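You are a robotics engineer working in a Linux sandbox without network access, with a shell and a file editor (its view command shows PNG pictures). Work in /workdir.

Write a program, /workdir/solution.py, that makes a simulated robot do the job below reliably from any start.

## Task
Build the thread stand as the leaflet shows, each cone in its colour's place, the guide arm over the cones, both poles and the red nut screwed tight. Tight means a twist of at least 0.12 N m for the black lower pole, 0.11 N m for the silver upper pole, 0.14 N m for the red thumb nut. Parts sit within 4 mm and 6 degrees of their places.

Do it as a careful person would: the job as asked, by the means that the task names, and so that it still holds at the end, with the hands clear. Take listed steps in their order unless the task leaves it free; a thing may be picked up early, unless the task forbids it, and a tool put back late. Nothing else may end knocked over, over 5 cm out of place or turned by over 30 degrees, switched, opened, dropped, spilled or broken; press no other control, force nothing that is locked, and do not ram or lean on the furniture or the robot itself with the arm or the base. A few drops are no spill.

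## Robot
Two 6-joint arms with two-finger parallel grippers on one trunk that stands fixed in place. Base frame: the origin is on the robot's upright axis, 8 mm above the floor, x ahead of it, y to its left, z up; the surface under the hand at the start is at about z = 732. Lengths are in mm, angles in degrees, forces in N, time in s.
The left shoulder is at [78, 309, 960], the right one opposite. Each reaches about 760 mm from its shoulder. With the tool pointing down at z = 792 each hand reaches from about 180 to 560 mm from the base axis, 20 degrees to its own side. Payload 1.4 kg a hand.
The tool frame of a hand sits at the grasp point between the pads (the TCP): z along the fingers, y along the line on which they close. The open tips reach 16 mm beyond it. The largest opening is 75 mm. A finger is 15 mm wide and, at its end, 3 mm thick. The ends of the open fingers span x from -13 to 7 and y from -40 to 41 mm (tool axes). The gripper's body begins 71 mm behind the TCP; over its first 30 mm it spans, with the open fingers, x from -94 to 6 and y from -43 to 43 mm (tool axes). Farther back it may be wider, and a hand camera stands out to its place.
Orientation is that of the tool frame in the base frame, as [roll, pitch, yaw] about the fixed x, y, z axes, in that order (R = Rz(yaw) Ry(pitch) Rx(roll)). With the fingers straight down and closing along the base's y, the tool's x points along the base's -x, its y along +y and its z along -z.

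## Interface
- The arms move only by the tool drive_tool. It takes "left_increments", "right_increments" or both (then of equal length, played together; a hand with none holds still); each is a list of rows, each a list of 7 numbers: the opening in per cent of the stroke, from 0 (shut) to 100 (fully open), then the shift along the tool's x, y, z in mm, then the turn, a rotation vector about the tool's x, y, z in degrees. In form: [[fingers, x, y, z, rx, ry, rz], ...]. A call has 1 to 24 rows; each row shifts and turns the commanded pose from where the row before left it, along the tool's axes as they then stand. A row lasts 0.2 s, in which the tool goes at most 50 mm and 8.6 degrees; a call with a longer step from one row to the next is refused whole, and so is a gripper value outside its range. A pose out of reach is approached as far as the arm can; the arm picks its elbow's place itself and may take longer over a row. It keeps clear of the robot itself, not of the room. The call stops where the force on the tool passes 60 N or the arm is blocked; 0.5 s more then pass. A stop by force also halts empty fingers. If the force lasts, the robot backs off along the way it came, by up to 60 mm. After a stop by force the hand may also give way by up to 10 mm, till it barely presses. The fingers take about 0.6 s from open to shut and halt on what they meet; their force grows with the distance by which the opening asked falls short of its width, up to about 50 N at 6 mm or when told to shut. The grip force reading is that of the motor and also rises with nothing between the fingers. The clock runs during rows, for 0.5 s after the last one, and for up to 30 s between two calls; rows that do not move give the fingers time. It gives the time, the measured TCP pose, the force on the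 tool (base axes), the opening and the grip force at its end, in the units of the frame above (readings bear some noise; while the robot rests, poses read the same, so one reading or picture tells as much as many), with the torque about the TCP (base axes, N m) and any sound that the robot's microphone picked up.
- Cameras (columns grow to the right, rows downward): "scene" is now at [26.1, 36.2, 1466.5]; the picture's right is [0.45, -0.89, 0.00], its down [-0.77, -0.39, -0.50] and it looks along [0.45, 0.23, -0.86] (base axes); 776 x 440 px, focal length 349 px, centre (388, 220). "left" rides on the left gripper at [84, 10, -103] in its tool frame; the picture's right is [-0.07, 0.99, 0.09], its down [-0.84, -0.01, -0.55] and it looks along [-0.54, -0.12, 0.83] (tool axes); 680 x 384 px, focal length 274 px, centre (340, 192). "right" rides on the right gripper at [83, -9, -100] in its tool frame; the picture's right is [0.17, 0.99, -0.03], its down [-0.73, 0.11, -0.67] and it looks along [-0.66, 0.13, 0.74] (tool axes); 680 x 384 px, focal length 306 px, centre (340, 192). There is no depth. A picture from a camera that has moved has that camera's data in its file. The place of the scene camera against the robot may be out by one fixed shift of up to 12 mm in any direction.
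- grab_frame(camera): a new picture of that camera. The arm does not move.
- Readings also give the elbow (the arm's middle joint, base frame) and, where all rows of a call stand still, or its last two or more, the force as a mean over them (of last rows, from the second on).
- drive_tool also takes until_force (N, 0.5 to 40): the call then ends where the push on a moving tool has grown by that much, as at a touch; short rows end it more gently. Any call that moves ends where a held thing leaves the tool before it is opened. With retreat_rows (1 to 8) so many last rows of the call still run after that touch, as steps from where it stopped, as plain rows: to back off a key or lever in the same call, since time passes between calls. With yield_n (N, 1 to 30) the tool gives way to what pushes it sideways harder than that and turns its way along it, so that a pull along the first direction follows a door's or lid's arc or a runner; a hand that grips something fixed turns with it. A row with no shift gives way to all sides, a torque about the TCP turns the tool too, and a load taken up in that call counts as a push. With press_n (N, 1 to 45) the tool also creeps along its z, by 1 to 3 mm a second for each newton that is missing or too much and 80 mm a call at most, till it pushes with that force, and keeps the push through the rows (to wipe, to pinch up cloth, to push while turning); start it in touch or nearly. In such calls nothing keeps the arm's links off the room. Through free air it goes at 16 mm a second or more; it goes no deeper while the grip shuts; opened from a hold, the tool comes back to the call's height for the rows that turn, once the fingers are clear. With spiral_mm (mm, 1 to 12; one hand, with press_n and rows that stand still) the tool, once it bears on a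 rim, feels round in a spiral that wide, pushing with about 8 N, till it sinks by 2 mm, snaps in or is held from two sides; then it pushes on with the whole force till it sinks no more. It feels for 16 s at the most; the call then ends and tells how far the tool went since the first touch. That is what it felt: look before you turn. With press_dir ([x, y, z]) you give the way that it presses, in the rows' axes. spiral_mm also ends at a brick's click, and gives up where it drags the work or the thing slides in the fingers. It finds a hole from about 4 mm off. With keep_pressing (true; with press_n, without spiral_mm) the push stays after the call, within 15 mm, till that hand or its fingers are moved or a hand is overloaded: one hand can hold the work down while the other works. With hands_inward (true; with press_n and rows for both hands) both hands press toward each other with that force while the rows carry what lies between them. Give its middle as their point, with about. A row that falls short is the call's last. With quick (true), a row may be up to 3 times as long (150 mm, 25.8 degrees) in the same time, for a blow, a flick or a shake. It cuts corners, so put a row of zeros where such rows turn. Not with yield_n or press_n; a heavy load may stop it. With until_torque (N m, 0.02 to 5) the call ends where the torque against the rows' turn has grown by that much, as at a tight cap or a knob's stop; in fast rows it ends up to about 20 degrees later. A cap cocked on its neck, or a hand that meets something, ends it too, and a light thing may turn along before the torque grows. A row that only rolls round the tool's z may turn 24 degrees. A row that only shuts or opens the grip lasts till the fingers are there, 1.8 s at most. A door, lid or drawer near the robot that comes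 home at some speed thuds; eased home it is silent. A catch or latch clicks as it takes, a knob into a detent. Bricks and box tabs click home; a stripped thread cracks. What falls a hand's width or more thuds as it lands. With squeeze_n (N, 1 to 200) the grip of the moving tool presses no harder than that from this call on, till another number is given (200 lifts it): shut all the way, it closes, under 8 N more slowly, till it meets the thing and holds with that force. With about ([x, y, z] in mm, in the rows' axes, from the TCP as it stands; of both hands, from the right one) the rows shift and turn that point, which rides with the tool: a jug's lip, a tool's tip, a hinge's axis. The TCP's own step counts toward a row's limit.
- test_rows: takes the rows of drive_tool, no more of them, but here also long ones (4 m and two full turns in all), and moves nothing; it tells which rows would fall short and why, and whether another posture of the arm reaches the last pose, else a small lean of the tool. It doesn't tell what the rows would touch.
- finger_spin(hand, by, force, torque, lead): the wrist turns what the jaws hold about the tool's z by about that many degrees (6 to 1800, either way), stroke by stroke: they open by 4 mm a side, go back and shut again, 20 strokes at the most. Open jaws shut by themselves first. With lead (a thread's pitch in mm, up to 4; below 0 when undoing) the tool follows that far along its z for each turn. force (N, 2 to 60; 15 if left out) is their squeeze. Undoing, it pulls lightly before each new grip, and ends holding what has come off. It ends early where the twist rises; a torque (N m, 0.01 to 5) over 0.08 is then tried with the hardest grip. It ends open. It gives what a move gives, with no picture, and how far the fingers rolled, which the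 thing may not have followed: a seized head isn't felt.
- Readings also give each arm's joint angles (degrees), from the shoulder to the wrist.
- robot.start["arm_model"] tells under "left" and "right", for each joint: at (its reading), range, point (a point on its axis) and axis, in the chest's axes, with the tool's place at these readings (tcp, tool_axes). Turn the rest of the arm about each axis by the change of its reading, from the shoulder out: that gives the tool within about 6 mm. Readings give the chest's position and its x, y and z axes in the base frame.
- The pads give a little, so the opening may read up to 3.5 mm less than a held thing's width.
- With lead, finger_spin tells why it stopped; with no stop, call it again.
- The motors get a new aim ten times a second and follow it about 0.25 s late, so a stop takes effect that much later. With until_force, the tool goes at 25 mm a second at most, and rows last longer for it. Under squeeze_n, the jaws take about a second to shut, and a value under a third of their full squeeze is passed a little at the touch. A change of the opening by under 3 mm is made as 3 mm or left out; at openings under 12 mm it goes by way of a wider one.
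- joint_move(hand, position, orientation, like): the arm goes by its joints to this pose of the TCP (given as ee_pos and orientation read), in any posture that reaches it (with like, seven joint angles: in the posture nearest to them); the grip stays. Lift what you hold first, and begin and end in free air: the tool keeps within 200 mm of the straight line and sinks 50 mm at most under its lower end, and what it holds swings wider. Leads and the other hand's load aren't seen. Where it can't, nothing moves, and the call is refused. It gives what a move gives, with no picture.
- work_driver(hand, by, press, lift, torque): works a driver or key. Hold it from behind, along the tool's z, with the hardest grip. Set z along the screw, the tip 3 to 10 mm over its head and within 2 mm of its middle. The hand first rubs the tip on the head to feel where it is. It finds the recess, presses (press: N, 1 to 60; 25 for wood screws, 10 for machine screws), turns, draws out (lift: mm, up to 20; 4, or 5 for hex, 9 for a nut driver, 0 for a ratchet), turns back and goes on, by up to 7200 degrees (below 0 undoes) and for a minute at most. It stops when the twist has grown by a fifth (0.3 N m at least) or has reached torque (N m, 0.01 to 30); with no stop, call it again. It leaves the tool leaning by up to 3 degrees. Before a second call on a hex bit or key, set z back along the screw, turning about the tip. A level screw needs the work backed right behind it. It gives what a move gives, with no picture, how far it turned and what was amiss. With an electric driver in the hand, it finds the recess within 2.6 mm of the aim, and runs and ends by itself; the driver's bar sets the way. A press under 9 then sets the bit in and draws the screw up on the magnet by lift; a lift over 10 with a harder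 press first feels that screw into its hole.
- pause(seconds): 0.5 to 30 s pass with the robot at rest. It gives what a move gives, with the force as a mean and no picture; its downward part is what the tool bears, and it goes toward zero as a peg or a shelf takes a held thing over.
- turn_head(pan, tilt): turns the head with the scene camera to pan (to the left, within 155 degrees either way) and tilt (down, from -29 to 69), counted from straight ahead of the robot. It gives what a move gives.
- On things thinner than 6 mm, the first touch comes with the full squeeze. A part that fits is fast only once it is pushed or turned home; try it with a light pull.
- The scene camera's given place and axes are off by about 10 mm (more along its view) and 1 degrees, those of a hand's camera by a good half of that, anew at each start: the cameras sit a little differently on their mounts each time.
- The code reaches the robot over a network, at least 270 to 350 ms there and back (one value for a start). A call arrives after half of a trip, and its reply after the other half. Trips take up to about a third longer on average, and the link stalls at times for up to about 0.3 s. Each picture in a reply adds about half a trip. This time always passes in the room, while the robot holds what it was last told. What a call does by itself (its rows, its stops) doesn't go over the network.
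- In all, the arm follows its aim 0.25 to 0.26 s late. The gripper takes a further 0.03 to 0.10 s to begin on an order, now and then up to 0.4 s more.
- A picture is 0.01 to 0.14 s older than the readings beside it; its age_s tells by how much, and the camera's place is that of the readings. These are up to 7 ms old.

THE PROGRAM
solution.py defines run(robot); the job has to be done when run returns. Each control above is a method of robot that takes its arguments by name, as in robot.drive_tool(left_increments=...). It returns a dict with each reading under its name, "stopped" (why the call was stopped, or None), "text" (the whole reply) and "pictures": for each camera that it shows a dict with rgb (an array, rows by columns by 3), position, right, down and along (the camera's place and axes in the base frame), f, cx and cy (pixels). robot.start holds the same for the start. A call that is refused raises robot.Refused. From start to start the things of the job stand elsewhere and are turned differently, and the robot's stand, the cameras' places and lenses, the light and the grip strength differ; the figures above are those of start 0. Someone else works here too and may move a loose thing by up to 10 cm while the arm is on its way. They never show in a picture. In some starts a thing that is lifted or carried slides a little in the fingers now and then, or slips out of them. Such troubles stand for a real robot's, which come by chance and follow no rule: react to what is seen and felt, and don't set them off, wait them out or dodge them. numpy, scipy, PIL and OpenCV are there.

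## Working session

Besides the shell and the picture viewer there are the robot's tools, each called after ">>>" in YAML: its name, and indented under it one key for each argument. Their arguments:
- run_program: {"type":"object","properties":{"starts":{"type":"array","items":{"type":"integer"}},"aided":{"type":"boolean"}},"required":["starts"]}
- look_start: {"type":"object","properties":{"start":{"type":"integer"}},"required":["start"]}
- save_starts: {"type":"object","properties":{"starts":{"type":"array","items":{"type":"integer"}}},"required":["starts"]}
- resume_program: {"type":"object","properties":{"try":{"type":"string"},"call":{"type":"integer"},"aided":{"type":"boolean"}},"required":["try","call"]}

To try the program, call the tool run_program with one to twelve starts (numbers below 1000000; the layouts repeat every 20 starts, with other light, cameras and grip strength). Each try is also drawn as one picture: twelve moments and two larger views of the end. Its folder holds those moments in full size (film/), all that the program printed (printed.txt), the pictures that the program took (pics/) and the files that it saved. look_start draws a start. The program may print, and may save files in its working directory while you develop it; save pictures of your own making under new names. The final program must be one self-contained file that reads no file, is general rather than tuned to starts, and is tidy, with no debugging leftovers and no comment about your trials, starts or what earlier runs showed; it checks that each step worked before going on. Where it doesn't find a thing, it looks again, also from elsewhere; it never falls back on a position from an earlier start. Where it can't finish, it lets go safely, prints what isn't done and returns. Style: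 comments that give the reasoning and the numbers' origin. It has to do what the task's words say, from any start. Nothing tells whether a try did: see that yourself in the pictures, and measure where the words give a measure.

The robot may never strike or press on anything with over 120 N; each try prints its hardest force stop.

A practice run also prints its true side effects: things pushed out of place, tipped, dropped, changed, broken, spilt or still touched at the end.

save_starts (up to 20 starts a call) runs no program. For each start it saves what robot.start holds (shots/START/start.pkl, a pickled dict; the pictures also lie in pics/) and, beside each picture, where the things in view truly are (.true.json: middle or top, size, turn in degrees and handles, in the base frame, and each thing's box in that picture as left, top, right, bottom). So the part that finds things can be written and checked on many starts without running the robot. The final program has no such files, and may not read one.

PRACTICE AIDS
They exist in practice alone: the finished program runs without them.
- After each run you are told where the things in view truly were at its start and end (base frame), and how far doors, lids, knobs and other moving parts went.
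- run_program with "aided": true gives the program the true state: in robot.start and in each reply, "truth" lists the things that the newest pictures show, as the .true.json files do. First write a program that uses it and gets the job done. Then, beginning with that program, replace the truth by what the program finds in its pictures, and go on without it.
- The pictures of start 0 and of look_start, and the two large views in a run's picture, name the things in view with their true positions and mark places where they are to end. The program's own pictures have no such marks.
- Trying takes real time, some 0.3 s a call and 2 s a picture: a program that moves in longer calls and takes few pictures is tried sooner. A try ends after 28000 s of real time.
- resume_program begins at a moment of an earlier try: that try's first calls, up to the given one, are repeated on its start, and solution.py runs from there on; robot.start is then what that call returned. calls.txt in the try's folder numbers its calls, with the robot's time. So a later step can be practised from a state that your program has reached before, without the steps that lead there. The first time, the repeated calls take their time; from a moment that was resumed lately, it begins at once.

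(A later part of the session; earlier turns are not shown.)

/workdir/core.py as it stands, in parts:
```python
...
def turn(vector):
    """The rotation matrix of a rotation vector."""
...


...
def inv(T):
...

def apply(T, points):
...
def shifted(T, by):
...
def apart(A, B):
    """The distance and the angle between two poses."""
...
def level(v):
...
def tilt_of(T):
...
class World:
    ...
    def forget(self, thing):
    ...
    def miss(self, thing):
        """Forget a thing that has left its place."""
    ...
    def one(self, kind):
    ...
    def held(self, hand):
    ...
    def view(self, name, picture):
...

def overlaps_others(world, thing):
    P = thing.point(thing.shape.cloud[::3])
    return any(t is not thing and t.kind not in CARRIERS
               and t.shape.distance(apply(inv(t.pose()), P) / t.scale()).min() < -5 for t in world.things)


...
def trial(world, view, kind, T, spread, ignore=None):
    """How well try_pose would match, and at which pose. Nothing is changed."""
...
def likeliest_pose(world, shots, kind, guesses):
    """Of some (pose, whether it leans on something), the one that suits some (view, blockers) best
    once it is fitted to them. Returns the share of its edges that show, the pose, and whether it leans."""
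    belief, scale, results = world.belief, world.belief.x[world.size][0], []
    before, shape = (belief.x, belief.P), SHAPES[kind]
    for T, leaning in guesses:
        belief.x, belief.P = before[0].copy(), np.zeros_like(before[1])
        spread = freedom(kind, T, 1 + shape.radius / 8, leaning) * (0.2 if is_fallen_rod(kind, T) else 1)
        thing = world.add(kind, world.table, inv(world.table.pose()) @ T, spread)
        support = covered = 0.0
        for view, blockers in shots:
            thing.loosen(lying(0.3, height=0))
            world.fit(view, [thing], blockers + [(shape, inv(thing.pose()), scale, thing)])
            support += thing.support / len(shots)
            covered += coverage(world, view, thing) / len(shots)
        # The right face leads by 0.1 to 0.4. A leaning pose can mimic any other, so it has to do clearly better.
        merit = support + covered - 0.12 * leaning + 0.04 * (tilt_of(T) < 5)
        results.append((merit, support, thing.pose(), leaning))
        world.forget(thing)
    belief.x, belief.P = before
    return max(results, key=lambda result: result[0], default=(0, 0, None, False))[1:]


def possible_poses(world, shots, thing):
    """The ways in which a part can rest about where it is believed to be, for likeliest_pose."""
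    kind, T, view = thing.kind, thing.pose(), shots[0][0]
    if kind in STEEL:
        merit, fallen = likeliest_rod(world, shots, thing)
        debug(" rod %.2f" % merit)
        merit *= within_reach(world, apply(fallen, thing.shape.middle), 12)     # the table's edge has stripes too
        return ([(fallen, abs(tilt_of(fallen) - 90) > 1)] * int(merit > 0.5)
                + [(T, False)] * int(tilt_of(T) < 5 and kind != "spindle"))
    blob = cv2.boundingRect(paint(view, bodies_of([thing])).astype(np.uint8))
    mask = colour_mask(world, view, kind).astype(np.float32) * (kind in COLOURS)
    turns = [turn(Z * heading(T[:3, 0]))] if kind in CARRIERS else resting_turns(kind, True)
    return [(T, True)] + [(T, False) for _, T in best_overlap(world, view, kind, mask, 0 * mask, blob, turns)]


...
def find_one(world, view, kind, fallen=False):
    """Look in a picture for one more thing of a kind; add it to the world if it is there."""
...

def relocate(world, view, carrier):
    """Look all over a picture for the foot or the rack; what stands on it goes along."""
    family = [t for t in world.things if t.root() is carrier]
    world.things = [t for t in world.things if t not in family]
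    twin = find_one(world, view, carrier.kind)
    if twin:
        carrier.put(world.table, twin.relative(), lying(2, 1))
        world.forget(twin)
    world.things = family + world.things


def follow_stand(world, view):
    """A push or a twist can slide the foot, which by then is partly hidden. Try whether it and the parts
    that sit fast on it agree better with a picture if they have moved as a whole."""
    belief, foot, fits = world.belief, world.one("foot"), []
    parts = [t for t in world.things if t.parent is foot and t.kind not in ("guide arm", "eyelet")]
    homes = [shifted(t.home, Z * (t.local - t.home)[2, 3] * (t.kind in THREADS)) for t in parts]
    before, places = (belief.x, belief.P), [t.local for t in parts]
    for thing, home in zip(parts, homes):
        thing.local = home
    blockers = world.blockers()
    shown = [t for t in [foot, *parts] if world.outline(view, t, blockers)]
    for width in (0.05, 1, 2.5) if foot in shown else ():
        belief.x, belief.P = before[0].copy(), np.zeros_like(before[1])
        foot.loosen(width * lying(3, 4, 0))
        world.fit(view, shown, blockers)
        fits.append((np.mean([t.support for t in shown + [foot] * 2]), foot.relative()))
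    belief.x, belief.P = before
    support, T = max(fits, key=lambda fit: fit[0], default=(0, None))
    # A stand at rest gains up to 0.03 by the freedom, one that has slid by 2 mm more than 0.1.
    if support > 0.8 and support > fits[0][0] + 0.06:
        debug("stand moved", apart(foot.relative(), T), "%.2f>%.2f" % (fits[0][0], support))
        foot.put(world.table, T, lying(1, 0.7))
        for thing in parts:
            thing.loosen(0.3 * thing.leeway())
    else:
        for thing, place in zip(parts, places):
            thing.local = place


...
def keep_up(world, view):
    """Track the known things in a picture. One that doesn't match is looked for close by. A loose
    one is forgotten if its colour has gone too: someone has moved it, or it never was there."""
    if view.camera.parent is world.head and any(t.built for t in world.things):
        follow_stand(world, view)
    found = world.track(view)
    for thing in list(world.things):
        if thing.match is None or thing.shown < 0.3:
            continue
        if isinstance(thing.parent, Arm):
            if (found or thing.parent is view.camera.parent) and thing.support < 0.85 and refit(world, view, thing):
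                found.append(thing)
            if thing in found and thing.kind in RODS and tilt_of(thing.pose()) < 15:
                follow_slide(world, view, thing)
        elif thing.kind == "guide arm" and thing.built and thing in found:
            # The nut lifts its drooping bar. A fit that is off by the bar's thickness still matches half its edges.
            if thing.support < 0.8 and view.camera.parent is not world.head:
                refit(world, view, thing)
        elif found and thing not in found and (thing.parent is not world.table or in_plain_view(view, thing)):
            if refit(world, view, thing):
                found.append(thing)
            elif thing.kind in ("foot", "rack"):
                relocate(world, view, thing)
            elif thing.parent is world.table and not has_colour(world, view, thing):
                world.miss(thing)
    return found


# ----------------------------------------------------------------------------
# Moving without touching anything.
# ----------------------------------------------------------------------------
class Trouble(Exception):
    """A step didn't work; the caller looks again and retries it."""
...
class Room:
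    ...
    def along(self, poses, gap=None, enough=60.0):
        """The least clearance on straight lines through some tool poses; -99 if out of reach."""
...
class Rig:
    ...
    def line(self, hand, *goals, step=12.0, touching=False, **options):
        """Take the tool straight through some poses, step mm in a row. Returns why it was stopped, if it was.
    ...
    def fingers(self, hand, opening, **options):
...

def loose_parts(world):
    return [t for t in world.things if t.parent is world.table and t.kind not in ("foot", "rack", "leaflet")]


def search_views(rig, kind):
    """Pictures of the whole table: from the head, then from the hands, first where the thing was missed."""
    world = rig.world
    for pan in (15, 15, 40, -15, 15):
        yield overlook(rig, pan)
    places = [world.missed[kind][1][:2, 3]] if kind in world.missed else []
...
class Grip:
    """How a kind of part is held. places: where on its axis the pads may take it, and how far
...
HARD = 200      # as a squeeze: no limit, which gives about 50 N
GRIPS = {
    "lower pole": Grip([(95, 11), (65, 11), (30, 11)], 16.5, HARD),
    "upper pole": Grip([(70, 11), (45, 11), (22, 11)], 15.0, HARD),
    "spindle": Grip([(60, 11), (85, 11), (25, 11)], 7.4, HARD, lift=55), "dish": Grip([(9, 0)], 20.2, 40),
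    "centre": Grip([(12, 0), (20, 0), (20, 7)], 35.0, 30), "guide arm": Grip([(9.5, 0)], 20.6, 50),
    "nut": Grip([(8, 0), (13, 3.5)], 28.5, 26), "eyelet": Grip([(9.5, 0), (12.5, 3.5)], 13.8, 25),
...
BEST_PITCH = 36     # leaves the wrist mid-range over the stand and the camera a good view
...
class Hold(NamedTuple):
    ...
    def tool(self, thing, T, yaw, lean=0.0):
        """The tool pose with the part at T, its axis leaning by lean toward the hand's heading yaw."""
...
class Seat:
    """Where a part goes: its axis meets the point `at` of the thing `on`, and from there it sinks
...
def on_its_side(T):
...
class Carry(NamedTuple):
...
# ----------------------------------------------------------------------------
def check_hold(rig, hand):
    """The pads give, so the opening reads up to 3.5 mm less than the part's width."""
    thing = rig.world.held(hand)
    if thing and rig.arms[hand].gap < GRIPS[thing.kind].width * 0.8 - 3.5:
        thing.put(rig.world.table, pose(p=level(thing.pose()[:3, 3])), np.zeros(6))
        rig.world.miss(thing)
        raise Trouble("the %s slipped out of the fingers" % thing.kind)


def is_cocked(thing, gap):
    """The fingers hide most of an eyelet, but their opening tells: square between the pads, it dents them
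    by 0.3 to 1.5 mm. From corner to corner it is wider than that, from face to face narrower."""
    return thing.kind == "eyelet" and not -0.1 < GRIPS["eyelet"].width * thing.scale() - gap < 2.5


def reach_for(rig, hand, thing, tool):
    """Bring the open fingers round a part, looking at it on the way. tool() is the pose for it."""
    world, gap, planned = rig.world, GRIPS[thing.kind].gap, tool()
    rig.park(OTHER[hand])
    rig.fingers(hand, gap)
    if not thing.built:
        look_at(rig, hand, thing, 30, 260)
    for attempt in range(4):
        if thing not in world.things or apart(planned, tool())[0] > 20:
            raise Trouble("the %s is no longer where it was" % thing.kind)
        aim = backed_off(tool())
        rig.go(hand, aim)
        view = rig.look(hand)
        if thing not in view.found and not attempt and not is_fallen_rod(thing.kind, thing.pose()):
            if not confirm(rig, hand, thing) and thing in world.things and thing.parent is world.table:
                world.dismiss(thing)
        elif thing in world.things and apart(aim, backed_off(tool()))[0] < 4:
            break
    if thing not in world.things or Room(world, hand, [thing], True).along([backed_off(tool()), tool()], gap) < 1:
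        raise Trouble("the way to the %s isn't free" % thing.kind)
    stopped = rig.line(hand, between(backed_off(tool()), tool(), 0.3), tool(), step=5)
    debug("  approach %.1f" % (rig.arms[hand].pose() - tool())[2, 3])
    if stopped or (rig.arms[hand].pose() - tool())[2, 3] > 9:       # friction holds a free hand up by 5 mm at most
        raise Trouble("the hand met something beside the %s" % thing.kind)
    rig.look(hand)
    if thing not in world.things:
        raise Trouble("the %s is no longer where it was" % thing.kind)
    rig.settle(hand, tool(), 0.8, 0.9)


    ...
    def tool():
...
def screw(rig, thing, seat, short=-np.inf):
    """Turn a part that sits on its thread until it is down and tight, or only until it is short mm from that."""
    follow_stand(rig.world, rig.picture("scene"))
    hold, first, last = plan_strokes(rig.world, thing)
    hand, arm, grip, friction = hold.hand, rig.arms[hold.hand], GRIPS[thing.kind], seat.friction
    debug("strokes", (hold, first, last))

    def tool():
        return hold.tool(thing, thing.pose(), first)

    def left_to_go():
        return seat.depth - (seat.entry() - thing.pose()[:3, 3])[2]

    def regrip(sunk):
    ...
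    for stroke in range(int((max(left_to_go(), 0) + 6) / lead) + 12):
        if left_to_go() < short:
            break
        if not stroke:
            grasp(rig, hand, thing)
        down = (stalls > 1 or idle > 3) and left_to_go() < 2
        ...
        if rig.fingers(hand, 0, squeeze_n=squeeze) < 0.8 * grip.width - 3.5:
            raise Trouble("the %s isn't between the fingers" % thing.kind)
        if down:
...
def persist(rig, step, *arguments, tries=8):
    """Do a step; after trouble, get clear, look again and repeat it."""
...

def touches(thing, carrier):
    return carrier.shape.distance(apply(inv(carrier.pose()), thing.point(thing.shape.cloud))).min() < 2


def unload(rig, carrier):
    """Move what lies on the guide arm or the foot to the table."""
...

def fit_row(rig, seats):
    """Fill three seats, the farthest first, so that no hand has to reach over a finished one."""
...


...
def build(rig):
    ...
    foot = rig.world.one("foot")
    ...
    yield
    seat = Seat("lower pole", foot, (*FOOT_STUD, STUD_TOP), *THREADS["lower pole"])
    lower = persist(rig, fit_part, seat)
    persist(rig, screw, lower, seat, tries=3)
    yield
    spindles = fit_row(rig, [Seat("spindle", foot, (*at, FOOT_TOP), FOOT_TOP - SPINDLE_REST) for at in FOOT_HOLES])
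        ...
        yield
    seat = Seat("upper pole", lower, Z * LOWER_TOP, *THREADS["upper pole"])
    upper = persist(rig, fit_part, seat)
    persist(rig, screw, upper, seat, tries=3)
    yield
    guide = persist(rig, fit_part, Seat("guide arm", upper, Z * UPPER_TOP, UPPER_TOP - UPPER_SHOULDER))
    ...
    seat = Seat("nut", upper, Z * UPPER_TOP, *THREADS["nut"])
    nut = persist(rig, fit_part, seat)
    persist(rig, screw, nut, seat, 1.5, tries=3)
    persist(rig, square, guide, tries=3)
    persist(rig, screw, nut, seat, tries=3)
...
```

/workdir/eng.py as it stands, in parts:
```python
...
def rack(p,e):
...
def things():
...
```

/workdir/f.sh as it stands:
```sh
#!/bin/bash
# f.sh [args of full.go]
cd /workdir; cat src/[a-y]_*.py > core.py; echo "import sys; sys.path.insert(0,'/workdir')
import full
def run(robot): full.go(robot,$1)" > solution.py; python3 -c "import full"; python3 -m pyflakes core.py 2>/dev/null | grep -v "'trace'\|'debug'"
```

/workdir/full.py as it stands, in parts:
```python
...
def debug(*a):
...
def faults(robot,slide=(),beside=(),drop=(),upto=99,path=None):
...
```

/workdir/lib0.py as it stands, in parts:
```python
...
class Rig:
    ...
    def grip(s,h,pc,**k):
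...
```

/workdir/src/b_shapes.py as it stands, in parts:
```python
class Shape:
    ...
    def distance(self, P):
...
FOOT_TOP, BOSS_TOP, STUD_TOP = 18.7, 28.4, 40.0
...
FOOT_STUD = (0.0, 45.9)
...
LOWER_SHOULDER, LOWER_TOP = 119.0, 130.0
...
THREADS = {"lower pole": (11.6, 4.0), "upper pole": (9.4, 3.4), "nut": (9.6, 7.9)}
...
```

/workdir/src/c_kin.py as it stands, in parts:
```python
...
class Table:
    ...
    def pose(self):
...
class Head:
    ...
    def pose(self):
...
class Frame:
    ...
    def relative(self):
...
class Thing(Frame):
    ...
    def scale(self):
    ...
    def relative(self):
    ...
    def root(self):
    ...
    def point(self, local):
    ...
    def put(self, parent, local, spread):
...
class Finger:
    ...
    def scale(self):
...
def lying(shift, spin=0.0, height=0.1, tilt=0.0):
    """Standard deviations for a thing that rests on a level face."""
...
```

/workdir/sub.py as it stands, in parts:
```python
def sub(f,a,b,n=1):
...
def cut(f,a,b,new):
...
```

View /workdir/m.png

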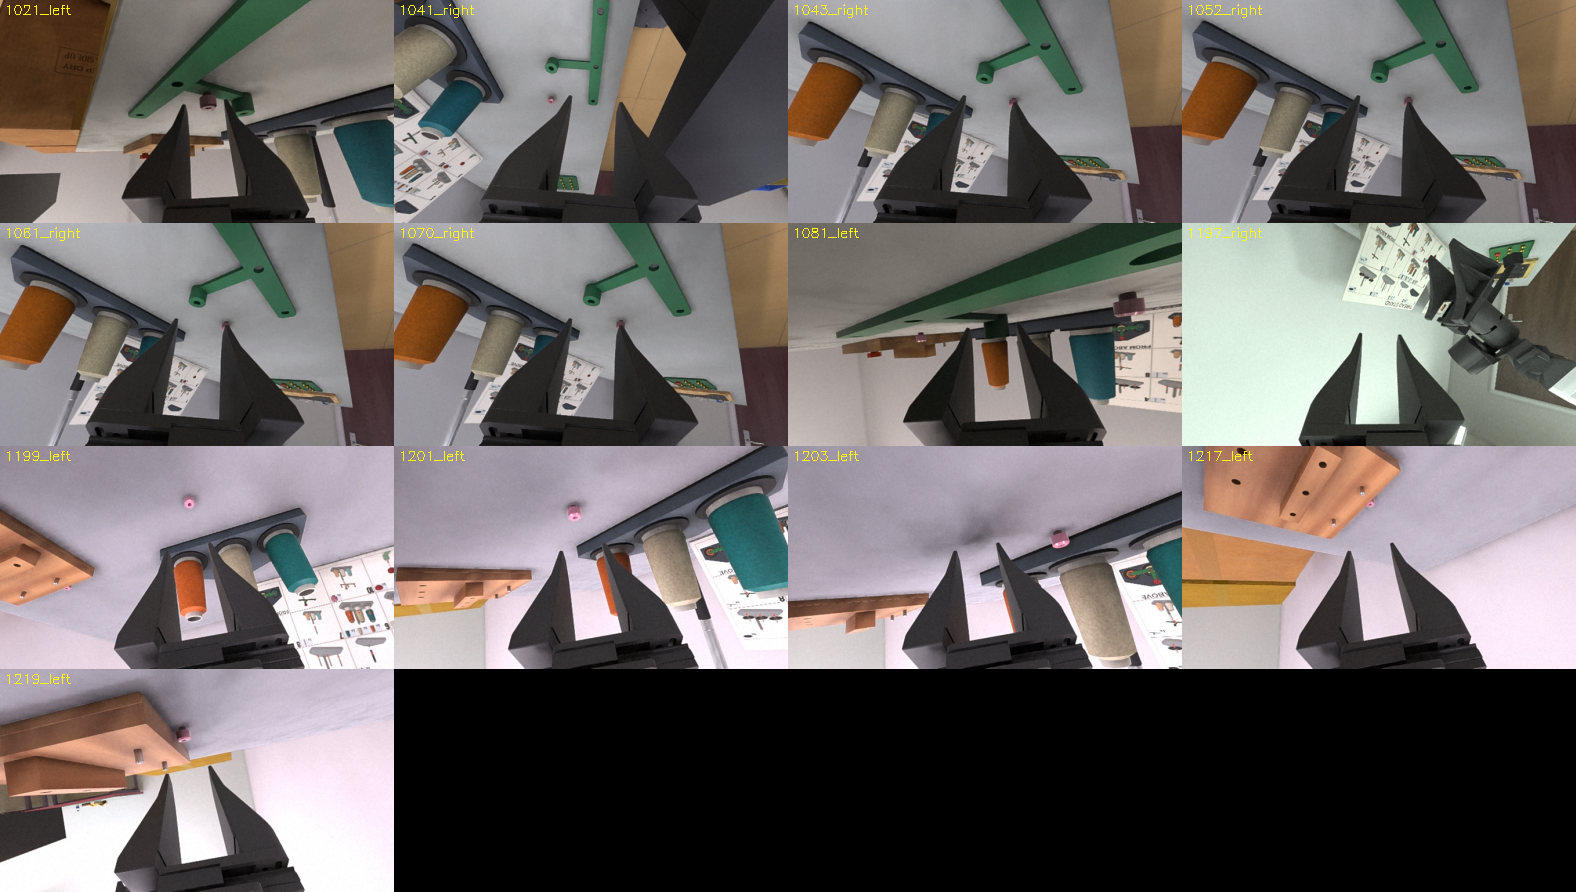

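```bash
cd /workdir && grep -n "def play" -A62 src/f_motion.py
```

```text
154:    def play(self, hand, rows, **options):
155-        for first in range(0, len(rows), 24):
156-            if self.call("drive_tool", **{hand + "_increments": rows[first:first + 24]}, **options):
157-                break
158-        return self.reply["stopped"]
159-
160-    def go(self, hand, T):
161-        """Take the tool to a pose by a free way. A narrow one is taken at half the speed, so as not to cut corners."""
162-        arm = self.arms[hand]
163-        goal = arm.solve(T)
164-        if joint_room(goal) < -2:
165-            raise NoWay("out of the %s arm's reach" % hand)
166-        room = Room(self.world, hand)
167-        for pace in (1.0, 0.5):
168-            path = room.route(arm.q, goal, 22 * pace)
169-            if path:
170-                break
171-        else:
172-            raise NoWay("no free way for the %s arm" % hand)
173-        angles = [self.aims.pop(hand, arm.q), arm.q]
174-        for a, b in zip(path, path[1:]):
175-            fine = [link_frames(hand, q)[6] for q in np.linspace(a, b, 9)]
176-            steps = 8 / pace * max(np.max(np.divide(apart(A, B), (40, 8))) for A, B in zip(fine, fine[1:]))
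177-            angles += list(np.linspace(a, b, int(steps) + 2)[1:])
178-        if self.play(hand, self.rows(hand, angles)):
179-            raise Trouble("the %s arm was stopped: %s" % (hand, self.reply["stopped"]))
180-
181-    def line(self, hand, *goals, step=12.0, touching=False, **options):
182-        """Take the tool straight through some poses, step mm in a row. Returns why it was stopped, if it was.
183-        The soft arm presses with about 1.3 N for each mm that its aim lies beyond what it touches, so with
184-        touching that aim is remembered, and the next move begins by taking it back."""
185-        arm = self.arms[hand]
186-        angles = [self.aims.get(hand, arm.solve(arm.pose()))]
187-        for A, B in zip((arm.pose(angles[0]), *goals), goals):
188-            count = int(np.max(np.divide(apart(A, B), (step, min(1.5 * step, 7.5))))) + 1
189-            angles += [arm.solve(between(A, B, share)) for share in np.linspace(0, 1, count + 1)[1:]]
190-        if min(map(joint_room, angles[1:])) < min(-3, joint_room(arm.q) - 1):
191-            raise Trouble("out of the %s arm's reach" % hand)
192-        if self.aims.pop(hand, None) is not None or touching:
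193-            arm.strain()
194-        if not self.play(hand, self.rows(hand, angles), **options) and touching:
195-            self.aims[hand] = angles[-1]
196-        return self.reply["stopped"]
197-
198-    def relax(self, hand):
199-        """Stop pressing, or the hand would spring forward as it lets go."""
200-        if hand in self.aims:
201-            self.line(hand, self.arms[hand].pose())
202-
203-    def settle(self, hand, T, within=0.7, height=1.2):
204-        """Friction leaves the tool about a millimetre off its command, and a joint that breaks
205-        free overshoots, so add a part of what is missing until it is close, sideways and in height."""
206-        for _ in range(8):
207-            now = self.arms[hand].pose()
208-            if norm((T[:3, 3] - now[:3, 3]) / (within, within, height)) < 1 and apart(now, T)[1] < 1:
209-                break
210-            if self.line(hand, between(now, T, 0.7)):
211-                raise Trouble("the %s hand is blocked" % hand)
212-
213-    def fingers(self, hand, opening, **options):
214-        self.opening[hand] = opening
215-        self.play(hand, [[min(100.0, 100 * opening / STROKE), 0, 0, 0, 0, 0, 0]], **options)
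216-        return self.arms[hand].gap
```

```bash
cd /workdir && cp -r src src_bak11 && grep -n "tried" src/*.py && grep -n "def easiest_carry" -A10 src/h_plan.py && grep -n "class Stop" -A46 src/h_plan.py && cat sub.py && grep -n "class Seat" -A10 src/h_plan.py
```

```text
src/d_world.py:109:        self.tried = []             # (kind, Hold) of each grasp since a part was last seated
src/h_plan.py:128:                                for kind, old in world.tried)
src/i_skills.py:68:    rig.world.tried.append((thing.kind, hold))
src/i_skills.py:283:    world.tried.clear()
144:def easiest_carry(source, target):
145-    costs = {hold: way[0] + target.ways[hold][0] for hold, way in source.ways.items() if hold in target.ways}
146-    hold = min(costs, key=costs.get, default=None)
147-    return Carry(costs.get(hold, np.inf), hold, source, target)
148-
149-
150-def free_poses(world, thing, R):
151-    """Roomy poses on the table: between the arms, and close in front of each, where its wrist turns farthest.
152-    R is the part's turn as the nearer arm sees it."""
153-    others = KDTree(np.vstack([t.point(t.shape.cloud)[:, :2] for t in world.things if t is not thing]))
154-    own, options = thing.shape.cloud[::len(thing.shape.cloud) // 80 + 1] * thing.scale(), []
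114:class Stop:
115-    """A pose in which a part rests, with (cost, yaw, lean) for each Hold that a hand can have on it there."""
116-
117-    def __init__(self, world, thing, T, lift, only=None, reserved=()):
118-        self.pose, self.ways, grip = T, {}, GRIPS[thing.kind]
119-        for hand in (hand for hand in HANDS if norm(level(T[:3, 3] - ROOTS[hand])) < 820):
120-            room = Room(world, hand, [thing], True, reserved)
121-            for (yaw, lean), place, pitch in itertools.product(stances(T, ROOTS[hand]), grip.places, PITCHES):
122-                side = round(yaw - heading(T[:3, 0])) % 360 if thing.kind == "guide arm" else None
123-                hold = Hold(hand, *place, pitch, side)
124-                upright = abs(lean) < FALLEN
125-                if -45 < wrap(pitch - lean) < 85 and (hold.bite or upright) and (only is None or hold in only):
126-                    # A hold that has come to nothing more than once gives way to others.
127-                    tries = sum(kind == thing.kind and old[:2] == hold[:2] and abs(old.pitch - pitch) < 10
128-                                for kind, old in world.tried)
129-                    extra = 4 * grip.places.index(place) + abs(pitch - BEST_PITCH) / 4 * upright + 8 * max(0, tries - 1)
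130-                    tool, limit = hold.tool(thing, T, yaw, lean), self.ways.get(hold, [np.inf])[0] - extra
131-                    cost = access_cost(room, tool, grip.gap, lift, limit)
132-                    if cost < limit and fits_hand(thing, T, tool):
133-                        self.ways[hold] = cost + extra, yaw, lean
134-        self.cost = min((way[0] for way in self.ways.values()), default=np.inf)
135-
136-
137-class Carry(NamedTuple):
138-    cost: float
139-    hold: Hold
140-    source: Stop
141-    target: Stop
142-
143-
144-def easiest_carry(source, target):
145-    costs = {hold: way[0] + target.ways[hold][0] for hold, way in source.ways.items() if hold in target.ways}
146-    hold = min(costs, key=costs.get, default=None)
147-    return Carry(costs.get(hold, np.inf), hold, source, target)
148-
149-
150-def free_poses(world, thing, R):
151-    """Roomy poses on the table: between the arms, and close in front of each, where its wrist turns farthest.
152-    R is the part's turn as the nearer arm sees it."""
153-    others = KDTree(np.vstack([t.point(t.shape.cloud)[:, :2] for t in world.things if t is not thing]))
154-    own, options = thing.shape.cloud[::len(thing.shape.cloud) // 80 + 1] * thing.scale(), []
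155-    # A standing part could topple over the table's edge; a lying one may roll a little toward its neighbours.
156-    margin, least = (50, 25) if on_its_side(pose(R)) else (25 + thing.shape.radius, 18)
157-    for spot in itertools.product(range(250, 600, 20), range(-400, 620, 20), [world.table_z()]):
158-        if max(depth_in(patch, spot) for patch in world.table_patches) > margin:
159-            away = turn(Z * heading(spot - ROOTS[nearest_hand(spot)]))
160-            T = shifted(resting_pose(thing.kind, away @ R, thing.scale()), spot)
def sub(f,a,b,n=1):
    if '/' not in f and not f.endswith('.py'):
        import glob; f=glob.glob(f'/workdir/src/{f}_*.py')[0]
    s=open(f).read(); assert a in s,(f,a); assert n!=1 or s.count(a)==1,('many',f,a); open(f,'w').write(s.replace(a,b))
def cut(f,a,b,new):
    "replace from marker a up to (not including) marker b (None: end)"
    if '/' not in f and not f.endswith('.py'):
        import glob; f=glob.glob(f'/workdir/src/{f}_*.py')[0]
    s=open(f).read(); i=s.index(a); j=len(s) if b is None else s.index(b,i+1); open(f,'w').write(s[:i]+new+s[j:])
53:class Seat:
54-    """Where a part goes: its axis meets the point `at` of the thing `on`, and from there it sinks
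55-    by depth, the last mm of that (thread) by being screwed."""
56-
57-    def __init__(self, kind, on, at, depth, thread=0.0):
58-        self.kind, self.on, self.at = kind, on, at
59-        self.depth, self.free = depth * on.scale(), (depth - thread) * on.scale()
60-        self.friction = [0.08]      # N m that the arm reads while the part turns freely
61-
62-    def entry(self):
63-        return self.on.point(self.at)
```

```bash
cd /workdir && cat > p.py <<'EOF'
from sub import *
sub('h','8 * max(0, tries - 1)\n','8 * max(0, tries - 1) ** 2\n')
sub('h','''                    extra = 4 * grip.places.index(place) + abs(pitch - BEST_PITCH) / 4 * upright + 8 * max(0, tries - 1) ** 2
''','''                    extra = 4 * grip.places.index(place) + abs(pitch - BEST_PITCH) / 4 * upright
                    extra += 8 * max(0, tries - 1) ** 2
''')
sub('h','''    "spindle": Grip([(60, 11), (85, 11), (25, 11)], 7.4, HARD, lift=55),''','''    # A spindle stands 38 mm deep in the rack, and has to clear it even if it slides down by 3 cm in the fingers.
    "spindle": Grip([(60, 11), (85, 11), (25, 11)], 7.4, HARD, lift=75),''')
sub('j','''def touches(thing, carrier):
    return carrier.shape.distance(apply(inv(carrier.pose()), thing.point(thing.shape.cloud))).min() < 2


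''','')
sub('g','''def loose_parts(world):
    return [t for t in world.things if t.parent is world.table and t.kind not in ("foot", "rack", "leaflet")]


''','')
sub('e','''def overlaps_others(world, thing):''','''def loose_parts(world):
    return [t for t in world.things if t.parent is world.table and t.kind not in ("foot", "rack", "leaflet")]


def touches(thing, carrier):
    return carrier.shape.distance(apply(inv(carrier.pose()), thing.point(thing.shape.cloud))).min() < 2


def overlaps_others(world, thing):''')
cut('e','def relocate(','def follow_stand','''def turn_round(world, view, pole):
    """A lying pole's sides fit either way round. Try whether a picture shows its stud at the other end."""
    world.things.remove(pole)
    support, T = max((trial(world, view, pole.kind, T, lying(3, 2)) for T in ends_swapped(pole, pole.pose())),
                     key=lambda result: result[0])
    world.things.append(pole)
    debug("  round? %.2f>%.2f" % (pole.support, support), "shown %.2f" % pole.shown)
    if support > pole.support + 0.1:
        debug("!! turned round")
        pole.put(world.table, inv(world.table.pose()) @ T, lying(1, 1))
        pole.steady = pole.examined = True


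def relocate(world, view, carrier):
    """Look all over a picture for the foot or the rack. If it shows better elsewhere, what is on it goes along."""
    family = [t for t in world.things if t.root() is carrier or t in loose_parts(world) and touches(t, carrier)]
    world.things = [t for t in world.things if t not in family]
    before = world.belief.x.copy(), world.belief.P.copy()
    twin = find_one(world, view, carrier.kind)
    if twin:
        motion = twin.relative() @ inv(carrier.relative())
        world.forget(twin)
        world.belief.x, world.belief.P = before
        debug("  twin %.2f>%.2f" % (carrier.support, twin.support), "%.1f mm %.1f deg" % apart(motion @ carrier.relative(), carrier.relative()))
        for thing in family if twin.support > carrier.support + 0.08 else ():
            if thing.parent is world.table:
                thing.put(world.table, motion @ thing.relative(), lying(2, thing is carrier))
    world.things = family + world.things


''')
sub('e','''def possible_poses(world, shots, thing):''','''def ends_swapped(pole, T):
    """The poses in which a pole at T points the other way, with its shaft or else its whole length in the same place."""
    return [T @ pose(turn(X * 180), Z * solid.z1 * pole.scale()) for solid in pole.shape.solids]


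def possible_poses(world, shots, thing):''')
sub('e','''        return ([(fallen, abs(tilt_of(fallen) - 90) > 1)] * int(merit > 0.5)
''','''        ways = [fallen] + (ends_swapped(thing, fallen) if kind != "spindle" else [])
        return ([(way, abs(tilt_of(fallen) - 90) > 1) for way in ways] * int(merit > 0.5)
''')
sub('e','''        elif found and thing not in found and (thing.parent''','''        elif thing.kind == "rack" and thing in found:
            # One that has slid along its own edges still matches half of them.
            if thing.support < 0.8 and view.camera.parent is world.head:
                relocate(world, view, thing)
        elif found and thing not in found and (thing.parent''')
sub('e','''                world.miss(thing)
    return found
''','''                world.miss(thing)
    for thing in loose_parts(world) if found and view.camera.parent is not world.head else ():
        if "pole" in thing.kind and on_its_side(thing.pose()) and thing.shown > 0.6:
            turn_round(world, view, thing)
    return found
''')
sub('e','''        results.append((merit, support, thing.pose(), leaning))
''','''        results.append((merit, support, thing.pose(), leaning))
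        debug("   cand %.2f %.2f" % (support, covered), thing.pose()[:3, 2:].T.ravel()) if kind == "upper pole" else 0
''')
sub('i','''    """Turn a part that sits on its thread until it is down and tight, or only until it is short mm from that."""
''','''    """Turn a part that sits on its thread until it is down and tight, or only until it is short mm from that.
    One that has fallen off before its first turn is forgotten."""
    if thing not in rig.world.things:
        return
''')
sub('i','''            raise Trouble("the %s isn't between the fingers" % thing.kind)''','''            if len(friction) == 1 and thing.twist is None:
                lose(rig.world, thing)
            raise Trouble("the %s isn't between the fingers" % thing.kind)''')
cut('i','def check_hold','def is_cocked','''def lose(world, thing):
    """Note that a part has fallen; the search for it begins on the table below."""
    thing.put(world.table, pose(p=level(thing.pose()[:3, 3])), np.zeros(6))
    world.miss(thing)


def check_hold(rig, hand):
    """The pads give, so the opening reads up to 3.5 mm less than the part's width."""
    thing = rig.world.held(hand)
    if thing and rig.arms[hand].gap < GRIPS[thing.kind].width * 0.8 - 3.5:
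        lose(rig.world, thing)
        raise Trouble("the %s slipped out of the fingers" % thing.kind)


''')
sub('i','''    world, gap, planned = rig.world, GRIPS[thing.kind].gap, tool()
''','''    def check_place():
        if thing not in world.things or np.any(np.greater(apart(planned, tool()), (20, 90))):
            raise Trouble("the %s is no longer where it was" % thing.kind)

    world, gap, planned = rig.world, GRIPS[thing.kind].gap, tool()
''')
sub('i','''        if thing not in world.things or apart(planned, tool())[0] > 20:
            raise Trouble("the %s is no longer where it was" % thing.kind)
''','''        check_place()
''')
sub('i','''    if thing not in world.things:
        raise Trouble("the %s is no longer where it was" % thing.kind)
    rig.settle''','''    check_place()
    rig.settle''')
sub('j','''def fit_row(rig, seats):''','''def fit_and_screw(rig, seat, short=-np.inf):
    """Bring a threaded part to its seat and screw it down, to short mm from tight. Returns it."""
    for _ in range(3):
        thing = persist(rig, fit_part, seat)
        persist(rig, screw, thing, seat, short, tries=3)
        if thing in rig.world.things:
            return thing
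    raise Trouble("the %s keeps falling off its stud" % seat.kind)


def fit_row(rig, seats):''')
sub('j','''    seat = Seat("lower pole", foot, (*FOOT_STUD, STUD_TOP), *THREADS["lower pole"])
    lower = persist(rig, fit_part, seat)
    persist(rig, screw, lower, seat, tries=3)
''','''    lower = fit_and_screw(rig, Seat("lower pole", foot, (*FOOT_STUD, STUD_TOP), *THREADS["lower pole"]))
''')
sub('j','''    seat = Seat("upper pole", lower, Z * LOWER_TOP, *THREADS["upper pole"])
    upper = persist(rig, fit_part, seat)
    persist(rig, screw, upper, seat, tries=3)
''','''    upper = fit_and_screw(rig, Seat("upper pole", lower, Z * LOWER_TOP, *THREADS["upper pole"]))
''')
sub('j','''    nut = persist(rig, fit_part, seat)
    persist(rig, screw, nut, seat, 1.5, tries=3)
''','''    nut = fit_and_screw(rig, seat, 1.5)
''')
open('full.py','a').write('''# poles only, with forced drops; rack: the first spindle drags the rack
def poles(robot,drop=(6,),rack=False):
    _fr=core.fit_row;_g=core.grasp;todo=[rack]
    core.fit_row=lambda rig,seats:_fr(rig,seats[:2]) if rack and seats and seats[0].kind=='spindle' else []
    def g(rig,hand,thing):
        _g(rig,hand,thing)
        if thing.kind=='spindle' and todo[0]:
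            todo[0]=False;r=np.random.default_rng(rig.robot.n);d=-rig.world.one('rack').pose()[:3,0]*r.uniform(22,34)
            rig.line(hand,shifted(rig.arms[hand].pose(),d),step=5);debug('!! RACK',d)
    core.grasp=g
    faults(robot,drop=drop,upto=9 if rack else 7)
''')
EOF
python3 p.py && ./f.sh && grep -n "def lying" -A8 src/*.py && grep -n "class Belief" -A32 src/c_kin.py && grep -n "def lathe" -A6 src/b_shapes.py && sed -n 135,139p src/b_shapes.py
```

```text
(no output)
```

```bash
cd /workdir; diff -rq src src_bak11; cat solution.py | head -n 5; python3 -m pyflakes core.py | grep -v "'trace'\|'debug'"; grep -c "def poles" full.py; grep -n "def lying" -A8 src/*.py; grep -n "class Belief" -A32 src/*.py | cut -d- -f3-; grep -n "def lathe" -A6 src/b_shapes.py; sed -n 135,139p src/b_shapes.py
```

```text
Files src/e_find.py and src_bak11/e_find.py differ
Files src/g_look.py and src_bak11/g_look.py differ
Files src/h_plan.py and src_bak11/h_plan.py differ
Files src/i_skills.py and src_bak11/i_skills.py differ
Files src/j_main.py and src_bak11/j_main.py differ
import sys; sys.path.insert(0,'/workdir')
import full
def run(robot): full.go(robot,)
1
src/c_kin.py:337:def lying(shift, spin=0.0, height=0.1, tilt=0.0):
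src/c_kin.py-338-    """Standard deviations for a thing that rests on a level face."""
src/c_kin.py-339-    return np.array([shift, shift, height, tilt, tilt, spin])
src/c_kin.py:113:class Belief:
    SIZE = 270

    def __init__(self):
        self.x, self.P = np.zeros(self.SIZE), np.zeros((self.SIZE, self.SIZE))
        self.free = list(range(self.SIZE))

    def add(self, mean, spread):
        index = np.array([self.free.pop(0) for _ in spread])
        self.reset(index, mean, spread)
        return index

    def reset(self, index, mean, spread):
        self.x[index], self.P[index, :], self.P[:, index] = mean, 0, 0
        self.loosen(index, spread)

    def loosen(self, index, spread):
        """Add doubt: standard deviations, or a matrix whose columns are independent errors."""
        spread = np.diag(spread) if np.ndim(spread) == 1 else np.asarray(spread)
        self.P[np.ix_(index, index)] += spread @ spread.T

    def twists(self, *blocks):
        V = np.zeros((6, self.SIZE))
        for index, columns in blocks:
            V[:, index] = columns
        return V


class Table:
    def __init__(self, belief):
        self.belief = belief
        self.index = belief.add([738.0], [8.0])     # "about 732", and the stand differs by a centimetre

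55:def lathe(profile, sides, circles, faint=(), faint_sides=()):
56-    solids = [Round(*piece) for piece in profile]
57-    return Shape(solids, [solids[i] for i in sides], circles, (), [*faint, *(solids[i] for i in faint_sides)], 4.0)
58-
59-
60-# ----------------------------------------------------------------------------
61-# The kit, measured by fitting these outlines to close pictures. A kit's size
    "lower pole": lathe([(8.25, 0, 8.25, LOWER_SHOULDER), (3.65, LOWER_SHOULDER, 3.65, LOWER_TOP)], [0, 1],
                        [(8.25, 0), (8.25, LOWER_SHOULDER)], [(3.65, LOWER_TOP - 0.6)]),
    "upper pole": lathe([(7.5, 0, 7.5, UPPER_SHOULDER), (3.65, UPPER_SHOULDER, 3.65, UPPER_TOP)], [0, 1],
                        [], [(7.5, 0), (7.5, UPPER_SHOULDER), (3.65, UPPER_TOP - 0.6)]),
}
python3.13: No module named pyflakes
```

```bash
cd /workdir; rm -rf runs/035_* runs/036_*; sed -i 's/full.go(robot,)/full.poles(robot)/' solution.py; cat solution.py; df -h /workdir | tail -n 1
```

```text
import sys; sys.path.insert(0,'/workdir')
import full
def run(robot): full.poles(robot)
/dev/vda        252G   15G   67G  19% /
```

>>> run_program:
  starts: [535,502,504,510,537,538]

```text
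start 535: the program ran to its end; ended at 821 s after 395 calls; force stops 0; side effects: none; picture: runs/040_start535/film.png
truly, at the start (base frame, mm): steel spindle middle [500.0, -165.0, 810.0], turned -109.0 degrees; black cone dish middle [540.0, 399.0, 757.0], turned -123.0 degrees; white cone centre middle [415.0, 352.0, 763.0], turned 101.0 degrees; teal thread cone middle [401.0, 579.0, 802.0], turned 87.0 degrees; steel spindle middle [478.0, -209.0, 810.0], turned -40.0 degrees; black cone dish middle [504.0, 548.0, 757.0], turned -85.0 degrees; white cone centre middle [639.0, 342.0, 763.0], turned -108.0 degrees; orange thread cone middle [627.0, 649.0, 802.0], turned -81.0 degrees; steel spindle middle [456.0, -252.0, 810.0], turned -169.0 degrees; black cone dish middle [623.0, 522.0, 757.0], turned -100.0 degrees; white cone centre middle [675.0, -25.0, 763.0], turned -13.0 degrees; cream thread cone middle [395.0, 449.0, 802.0], turned 155.0 degrees; green guide arm middle [387.0, 153.0, 758.0], turned -95.0 degrees; pink thread eyelet middle [383.0, -31.0, 755.0], turned 106.0 degrees; pink thread eyelet middle [666.0, -161.0, 755.0], turned 121.0 degrees; pink thread eyelet middle [538.0, -133.0, 755.0], turned 84.0 degrees
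truly, at the end (base frame, mm): steel spindle middle [500.0, -165.0, 810.0], turned -109.0 degrees; black cone dish middle [540.0, 399.0, 757.0], turned -123.0 degrees; white cone centre middle [415.0, 352.0, 763.0], turned 101.0 degrees; teal thread cone middle [401.0, 579.0, 802.0], turned 87.0 degrees; steel spindle middle [478.0, -209.0, 810.0], turned -40.0 degrees; black cone dish middle [504.0, 548.0, 757.0], turned -85.0 degrees; white cone centre middle [639.0, 342.0, 763.0], turned -108.0 degrees; orange thread cone middle [627.0, 649.0, 802.0], turned -81.0 degrees; steel spindle middle [456.0, -252.0, 810.0], turned -169.0 degrees; black cone dish middle [623.0, 522.0, 757.0], turned -100.0 degrees; white cone centre middle [675.0, -25.0, 763.0], turned -13.0 degrees; cream thread cone middle [395.0, 449.0, 802.0], turned 155.0 degrees; green guide arm middle [387.0, 153.0, 758.0], turned -95.0 degrees; black lower pole middle [630.0, 92.0, 845.0], turned -27.0 degrees; silver upper pole middle [630.0, 92.0, 969.0], turned 78.0 degrees; red thumb nut middle [380.0, -275.0, 778.0], turned -143.0 degrees

start 502: the program ran to its end; ended at 691 s after 353 calls; force stops 0; side effects: none; picture: runs/040_start502/film.png
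truly, at the start (base frame, mm): steel spindle middle [458.0, -99.0, 795.0], turned 79.0 degrees; black cone dish middle [296.0, 652.0, 744.0], turned -101.0 degrees; white cone centre middle [328.0, 338.0, 750.0], turned 179.0 degrees; teal thread cone middle [536.0, 478.0, 788.0], turned -7.0 degrees; steel spindle middle [487.0, -137.0, 795.0], turned -138.0 degrees; black cone dish middle [372.0, 577.0, 744.0], turned -140.0 degrees; white cone centre middle [287.0, 458.0, 750.0], turned -166.0 degrees; cream thread cone middle [445.0, 474.0, 788.0], turned -55.0 degrees; steel spindle middle [515.0, -175.0, 795.0], turned 152.0 degrees; black cone dish middle [570.0, 625.0, 744.0], turned -147.0 degrees; white cone centre middle [437.0, 362.0, 750.0], turned 143.0 degrees; orange thread cone middle [358.0, 433.0, 788.0], turned 54.0 degrees; green guide arm middle [330.0, 166.0, 745.0], turned 66.0 degrees; pink thread eyelet middle [483.0, 9.0, 743.0], turned 62.0 degrees; pink thread eyelet middle [297.0, -67.0, 743.0], turned -42.0 degrees; pink thread eyelet middle [321.0, 245.0, 743.0], turned -85.0 degrees
truly, at the end (base frame, mm): steel spindle middle [458.0, -99.0, 795.0], turned 79.0 degrees; black cone dish middle [296.0, 652.0, 744.0], turned -101.0 degrees; white cone centre middle [328.0, 338.0, 750.0], turned 179.0 degrees; teal thread cone middle [536.0, 478.0, 788.0], turned -7.0 degrees; steel spindle middle [487.0, -137.0, 795.0], turned -138.0 degrees; black cone dish middle [372.0, 577.0, 744.0], turned -140.0 degrees; white cone centre middle [287.0, 458.0, 750.0], turned -166.0 degrees; cream thread cone middle [445.0, 474.0, 788.0], turned -55.0 degrees; steel spindle middle [515.0, -175.0, 795.0], turned 152.0 degrees; black cone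 dish middle [570.0, 625.0, 744.0], turned -147.0 degrees; white cone centre middle [437.0, 362.0, 750.0], turned 143.0 degrees; orange thread cone middle [358.0, 433.0, 788.0], turned 54.0 degrees; green guide arm middle [330.0, 166.0, 745.0], turned 66.0 degrees; pink thread eyelet middle [483.0, 9.0, 743.0], turned 62.0 degrees; pink thread eyelet middle [297.0, -67.0, 743.0], turned -42.0 degrees; pink thread eyelet middle [321.0, 245.0, 743.0], turned -85.0 degrees
failed 7 Trouble('the upper pole is no longer where it was')

start 504: the program ran to its end; ended at 560 s after 322 calls; force stops 0; side effects: none; picture: runs/040_start504/film.png
truly, at the start (base frame, mm): steel spindle middle [399.0, -240.0, 807.0], turned -29.0 degrees; black cone dish middle [308.0, 540.0, 756.0], turned -38.0 degrees; white cone centre middle [299.0, 299.0, 762.0], turned 81.0 degrees; teal thread cone middle [388.0, 320.0, 799.0], turned 150.0 degrees; steel spindle middle [397.0, -287.0, 807.0], turned -129.0 degrees; black cone dish middle [454.0, 442.0, 756.0], turned -139.0 degrees; white cone centre middle [390.0, 222.0, 762.0], turned -140.0 degrees; orange thread cone middle [290.0, 366.0, 799.0], turned -27.0 degrees; steel spindle middle [396.0, -334.0, 807.0], turned 7.0 degrees; black cone dish middle [606.0, 488.0, 756.0], turned -72.0 degrees; white cone centre middle [568.0, 202.0, 762.0], turned 106.0 degrees; cream thread cone middle [577.0, 273.0, 799.0], turned -62.0 degrees; green guide arm middle [258.0, 56.0, 757.0], turned -95.0 degrees; pink thread eyelet middle [257.0, -145.0, 755.0], turned 89.0 degrees; pink thread eyelet middle [305.0, -54.0, 755.0], turned 59.0 degrees; pink thread eyelet middle [533.0, -137.0, 755.0], turned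 -175.0 degrees
truly, at the end (base frame, mm): steel spindle middle [399.0, -240.0, 807.0], turned -29.0 degrees; black cone dish middle [308.0, 540.0, 756.0], turned -38.0 degrees; white cone centre middle [299.0, 299.0, 762.0], turned 81.0 degrees; teal thread cone middle [388.0, 320.0, 799.0], turned 150.0 degrees; steel spindle middle [397.0, -287.0, 807.0], turned -129.0 degrees; black cone dish middle [454.0, 442.0, 756.0], turned -139.0 degrees; white cone centre middle [390.0, 222.0, 762.0], turned -140.0 degrees; orange thread cone middle [290.0, 366.0, 799.0], turned -27.0 degrees; steel spindle middle [396.0, -334.0, 807.0], turned 7.0 degrees; black cone dish middle [606.0, 488.0, 756.0], turned -72.0 degrees; white cone centre middle [568.0, 202.0, 762.0], turned 106.0 degrees; cream thread cone middle [577.0, 273.0, 799.0], turned -62.0 degrees; green guide arm middle [258.0, 56.0, 757.0], turned -95.0 degrees; pink thread eyelet middle [257.0, -145.0, 755.0], turned 89.0 degrees; pink thread eyelet middle [305.0, -54.0, 755.0], turned 59.0 degrees; pink thread eyelet middle [533.0, -137.0, 755.0], turned -175.0 degrees

start 510: the program ran to its end; ended at 512 s after 278 calls; force stops 0; side effects: none; picture: runs/040_start510/film.png
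truly, at the start (base frame, mm): steel spindle middle [488.0, -85.0, 805.0], turned -149.0 degrees; black cone dish middle [327.0, 501.0, 755.0], turned 88.0 degrees; white cone centre middle [264.0, 381.0, 760.0], turned 169.0 degrees; orange thread cone middle [412.0, 523.0, 798.0], turned 138.0 degrees; steel spindle middle [482.0, -131.0, 805.0], turned 153.0 degrees; black cone dish middle [415.0, 605.0, 755.0], turned 108.0 degrees; white cone centre middle [284.0, 305.0, 760.0], turned -62.0 degrees; teal thread cone middle [518.0, 484.0, 798.0], turned -149.0 degrees; steel spindle middle [475.0, -177.0, 805.0], turned -20.0 degrees; black cone dish middle [512.0, 407.0, 755.0], turned -68.0 degrees; white cone centre middle [374.0, 313.0, 760.0], turned 74.0 degrees; cream thread cone middle [341.0, 375.0, 798.0], turned -52.0 degrees; green guide arm middle [337.0, 121.0, 756.0], turned 89.0 degrees; pink thread eyelet middle [527.0, -17.0, 753.0], turned -84.0 degrees; pink thread eyelet middle [360.0, -140.0, 753.0], turned 2.0 degrees; pink thread eyelet middle [618.0, -217.0, 753.0], turned -119.0 degrees
truly, at the end (base frame, mm): steel spindle middle [488.0, -85.0, 805.0], turned -149.0 degrees; black cone dish middle [327.0, 501.0, 755.0], turned 88.0 degrees; white cone centre middle [264.0, 381.0, 760.0], turned 169.0 degrees; orange thread cone middle [412.0, 523.0, 798.0], turned 138.0 degrees; steel spindle middle [482.0, -131.0, 805.0], turned 153.0 degrees; black cone dish middle [415.0, 605.0, 755.0], turned 108.0 degrees; white cone centre middle [284.0, 305.0, 760.0], turned -62.0 degrees; teal thread cone middle [518.0, 484.0, 798.0], turned -149.0 degrees; steel spindle middle [475.0, -177.0, 805.0], turned -20.0 degrees; black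 cone dish middle [512.0, 407.0, 755.0], turned -68.0 degrees; white cone centre middle [374.0, 313.0, 760.0], turned 74.0 degrees; cream thread cone middle [341.0, 375.0, 798.0], turned -52.0 degrees; green guide arm middle [337.0, 121.0, 756.0], turned 89.0 degrees; pink thread eyelet middle [360.0, -140.0, 753.0], turned 2.0 degrees; pink thread eyelet middle [618.0, -217.0, 753.0], turned -119.0 degrees; black lower pole middle [566.0, 209.0, 838.0], turned -5.0 degrees

start 537: the program ran to its end; ended at 664 s after 344 calls; force stops 0; side effects: none; picture: runs/040_start537/film.png
truly, at the start (base frame, mm): steel spindle middle [481.0, -47.0, 796.0], turned 157.0 degrees; black cone dish middle [420.0, 570.0, 744.0], turned 3.0 degrees; white cone centre middle [471.0, 417.0, 750.0], turned 171.0 degrees; cream thread cone middle [397.0, 414.0, 788.0], turned 84.0 degrees; steel spindle middle [483.0, -95.0, 796.0], turned -171.0 degrees; black cone dish middle [545.0, 663.0, 744.0], turned 176.0 degrees; white cone centre middle [521.0, 520.0, 750.0], turned 61.0 degrees; orange thread cone middle [710.0, 350.0, 788.0], turned 49.0 degrees; steel spindle middle [485.0, -142.0, 796.0], turned 92.0 degrees; black cone dish middle [653.0, 494.0, 744.0], turned -42.0 degrees; white cone centre middle [681.0, 118.0, 750.0], turned -76.0 degrees; teal thread cone middle [555.0, 416.0, 788.0], turned -36.0 degrees; green guide arm middle [376.0, 159.0, 745.0], turned -88.0 degrees; pink thread eyelet middle [366.0, 72.0, 743.0], turned 16.0 degrees; pink thread eyelet middle [451.0, 22.0, 743.0], turned 100.0 degrees; black lower pole middle [562.0, -87.0, 822.0], turned 81.0 degrees
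truly, at the end (base frame, mm): steel spindle middle [481.0, -47.0, 796.0], turned 157.0 degrees; black cone dish middle [420.0, 570.0, 744.0], turned 3.0 degrees; white cone centre middle [471.0, 417.0, 750.0], turned 171.0 degrees; cream thread cone middle [397.0, 414.0, 788.0], turned 84.0 degrees; steel spindle middle [483.0, -94.0, 796.0], turned -171.0 degrees; black cone dish middle [545.0, 663.0, 744.0], turned 176.0 degrees; white cone centre middle [521.0, 520.0, 750.0], turned 61.0 degrees; orange thread cone middle [710.0, 350.0, 788.0], turned 49.0 degrees; steel spindle middle [485.0, -142.0, 796.0], turned 92.0 degrees; black cone dish middle [653.0, 494.0, 744.0], turned -42.0 degrees; white cone centre middle [362.0, 8.0, 750.0], turned -98.0 degrees; teal thread cone middle [555.0, 416.0, 788.0], turned -36.0 degrees; green guide arm middle [376.0, 159.0, 745.0], turned -88.0 degrees; black lower pole middle [617.0, 189.0, 830.0], turned 74.0 degrees; silver upper pole middle [617.0, 189.0, 953.0], turned 141.0 degrees; red thumb nut middle [460.0, -169.0, 765.0], turned -40.0 degrees

start 538: the program ran to its end; ended at 815 s after 389 calls; force stops 0; side effects: none; picture: runs/040_start538/film.png
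truly, at the start (base frame, mm): steel spindle middle [345.0, -260.0, 807.0], turned 9.0 degrees; black cone dish middle [277.0, 486.0, 756.0], turned -124.0 degrees; white cone centre middle [258.0, 139.0, 762.0], turned -104.0 degrees; teal thread cone middle [393.0, 463.0, 799.0], turned -7.0 degrees; steel spindle middle [328.0, -304.0, 807.0], turned -158.0 degrees; black cone dish middle [284.0, 293.0, 756.0], turned -130.0 degrees; white cone centre middle [475.0, 222.0, 762.0], turned -66.0 degrees; orange thread cone middle [503.0, 344.0, 799.0], turned -158.0 degrees; steel spindle middle [312.0, -348.0, 807.0], turned -89.0 degrees; black cone dish middle [558.0, 414.0, 756.0], turned 173.0 degrees; white cone centre middle [379.0, 354.0, 762.0], turned 43.0 degrees; cream thread cone middle [192.0, 330.0, 799.0], turned 136.0 degrees; green guide arm middle [239.0, -66.0, 757.0], turned 139.0 degrees; pink thread eyelet middle [279.0, 65.0, 754.0], turned -135.0 degrees; pink thread eyelet middle [524.0, -321.0, 754.0], turned -90.0 degrees; pink thread eyelet middle [535.0, -149.0, 754.0], turned 26.0 degrees
truly, at the end (base frame, mm): steel spindle middle [345.0, -260.0, 807.0], turned 9.0 degrees; black cone dish middle [277.0, 486.0, 756.0], turned -124.0 degrees; white cone centre middle [258.0, 139.0, 762.0], turned -104.0 degrees; teal thread cone middle [393.0, 463.0, 799.0], turned -7.0 degrees; steel spindle middle [328.0, -304.0, 807.0], turned -158.0 degrees; black cone dish middle [284.0, 293.0, 756.0], turned -130.0 degrees; white cone centre middle [475.0, 222.0, 762.0], turned -66.0 degrees; orange thread cone middle [503.0, 344.0, 799.0], turned -158.0 degrees; steel spindle middle [312.0, -348.0, 807.0], turned -89.0 degrees; black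 cone dish middle [558.0, 414.0, 756.0], turned 173.0 degrees; white cone centre middle [379.0, 354.0, 762.0], turned 43.0 degrees; cream thread cone middle [192.0, 330.0, 799.0], turned 136.0 degrees; green guide arm middle [239.0, -66.0, 757.0], turned 139.0 degrees; pink thread eyelet middle [279.0, 65.0, 754.0], turned -135.0 degrees; pink thread eyelet middle [524.0, -321.0, 754.0], turned -90.0 degrees; pink thread eyelet middle [535.0, -149.0, 754.0], turned 26.0 degrees
failed 7 Trouble('no hand can bring the upper pole to its seat')
```

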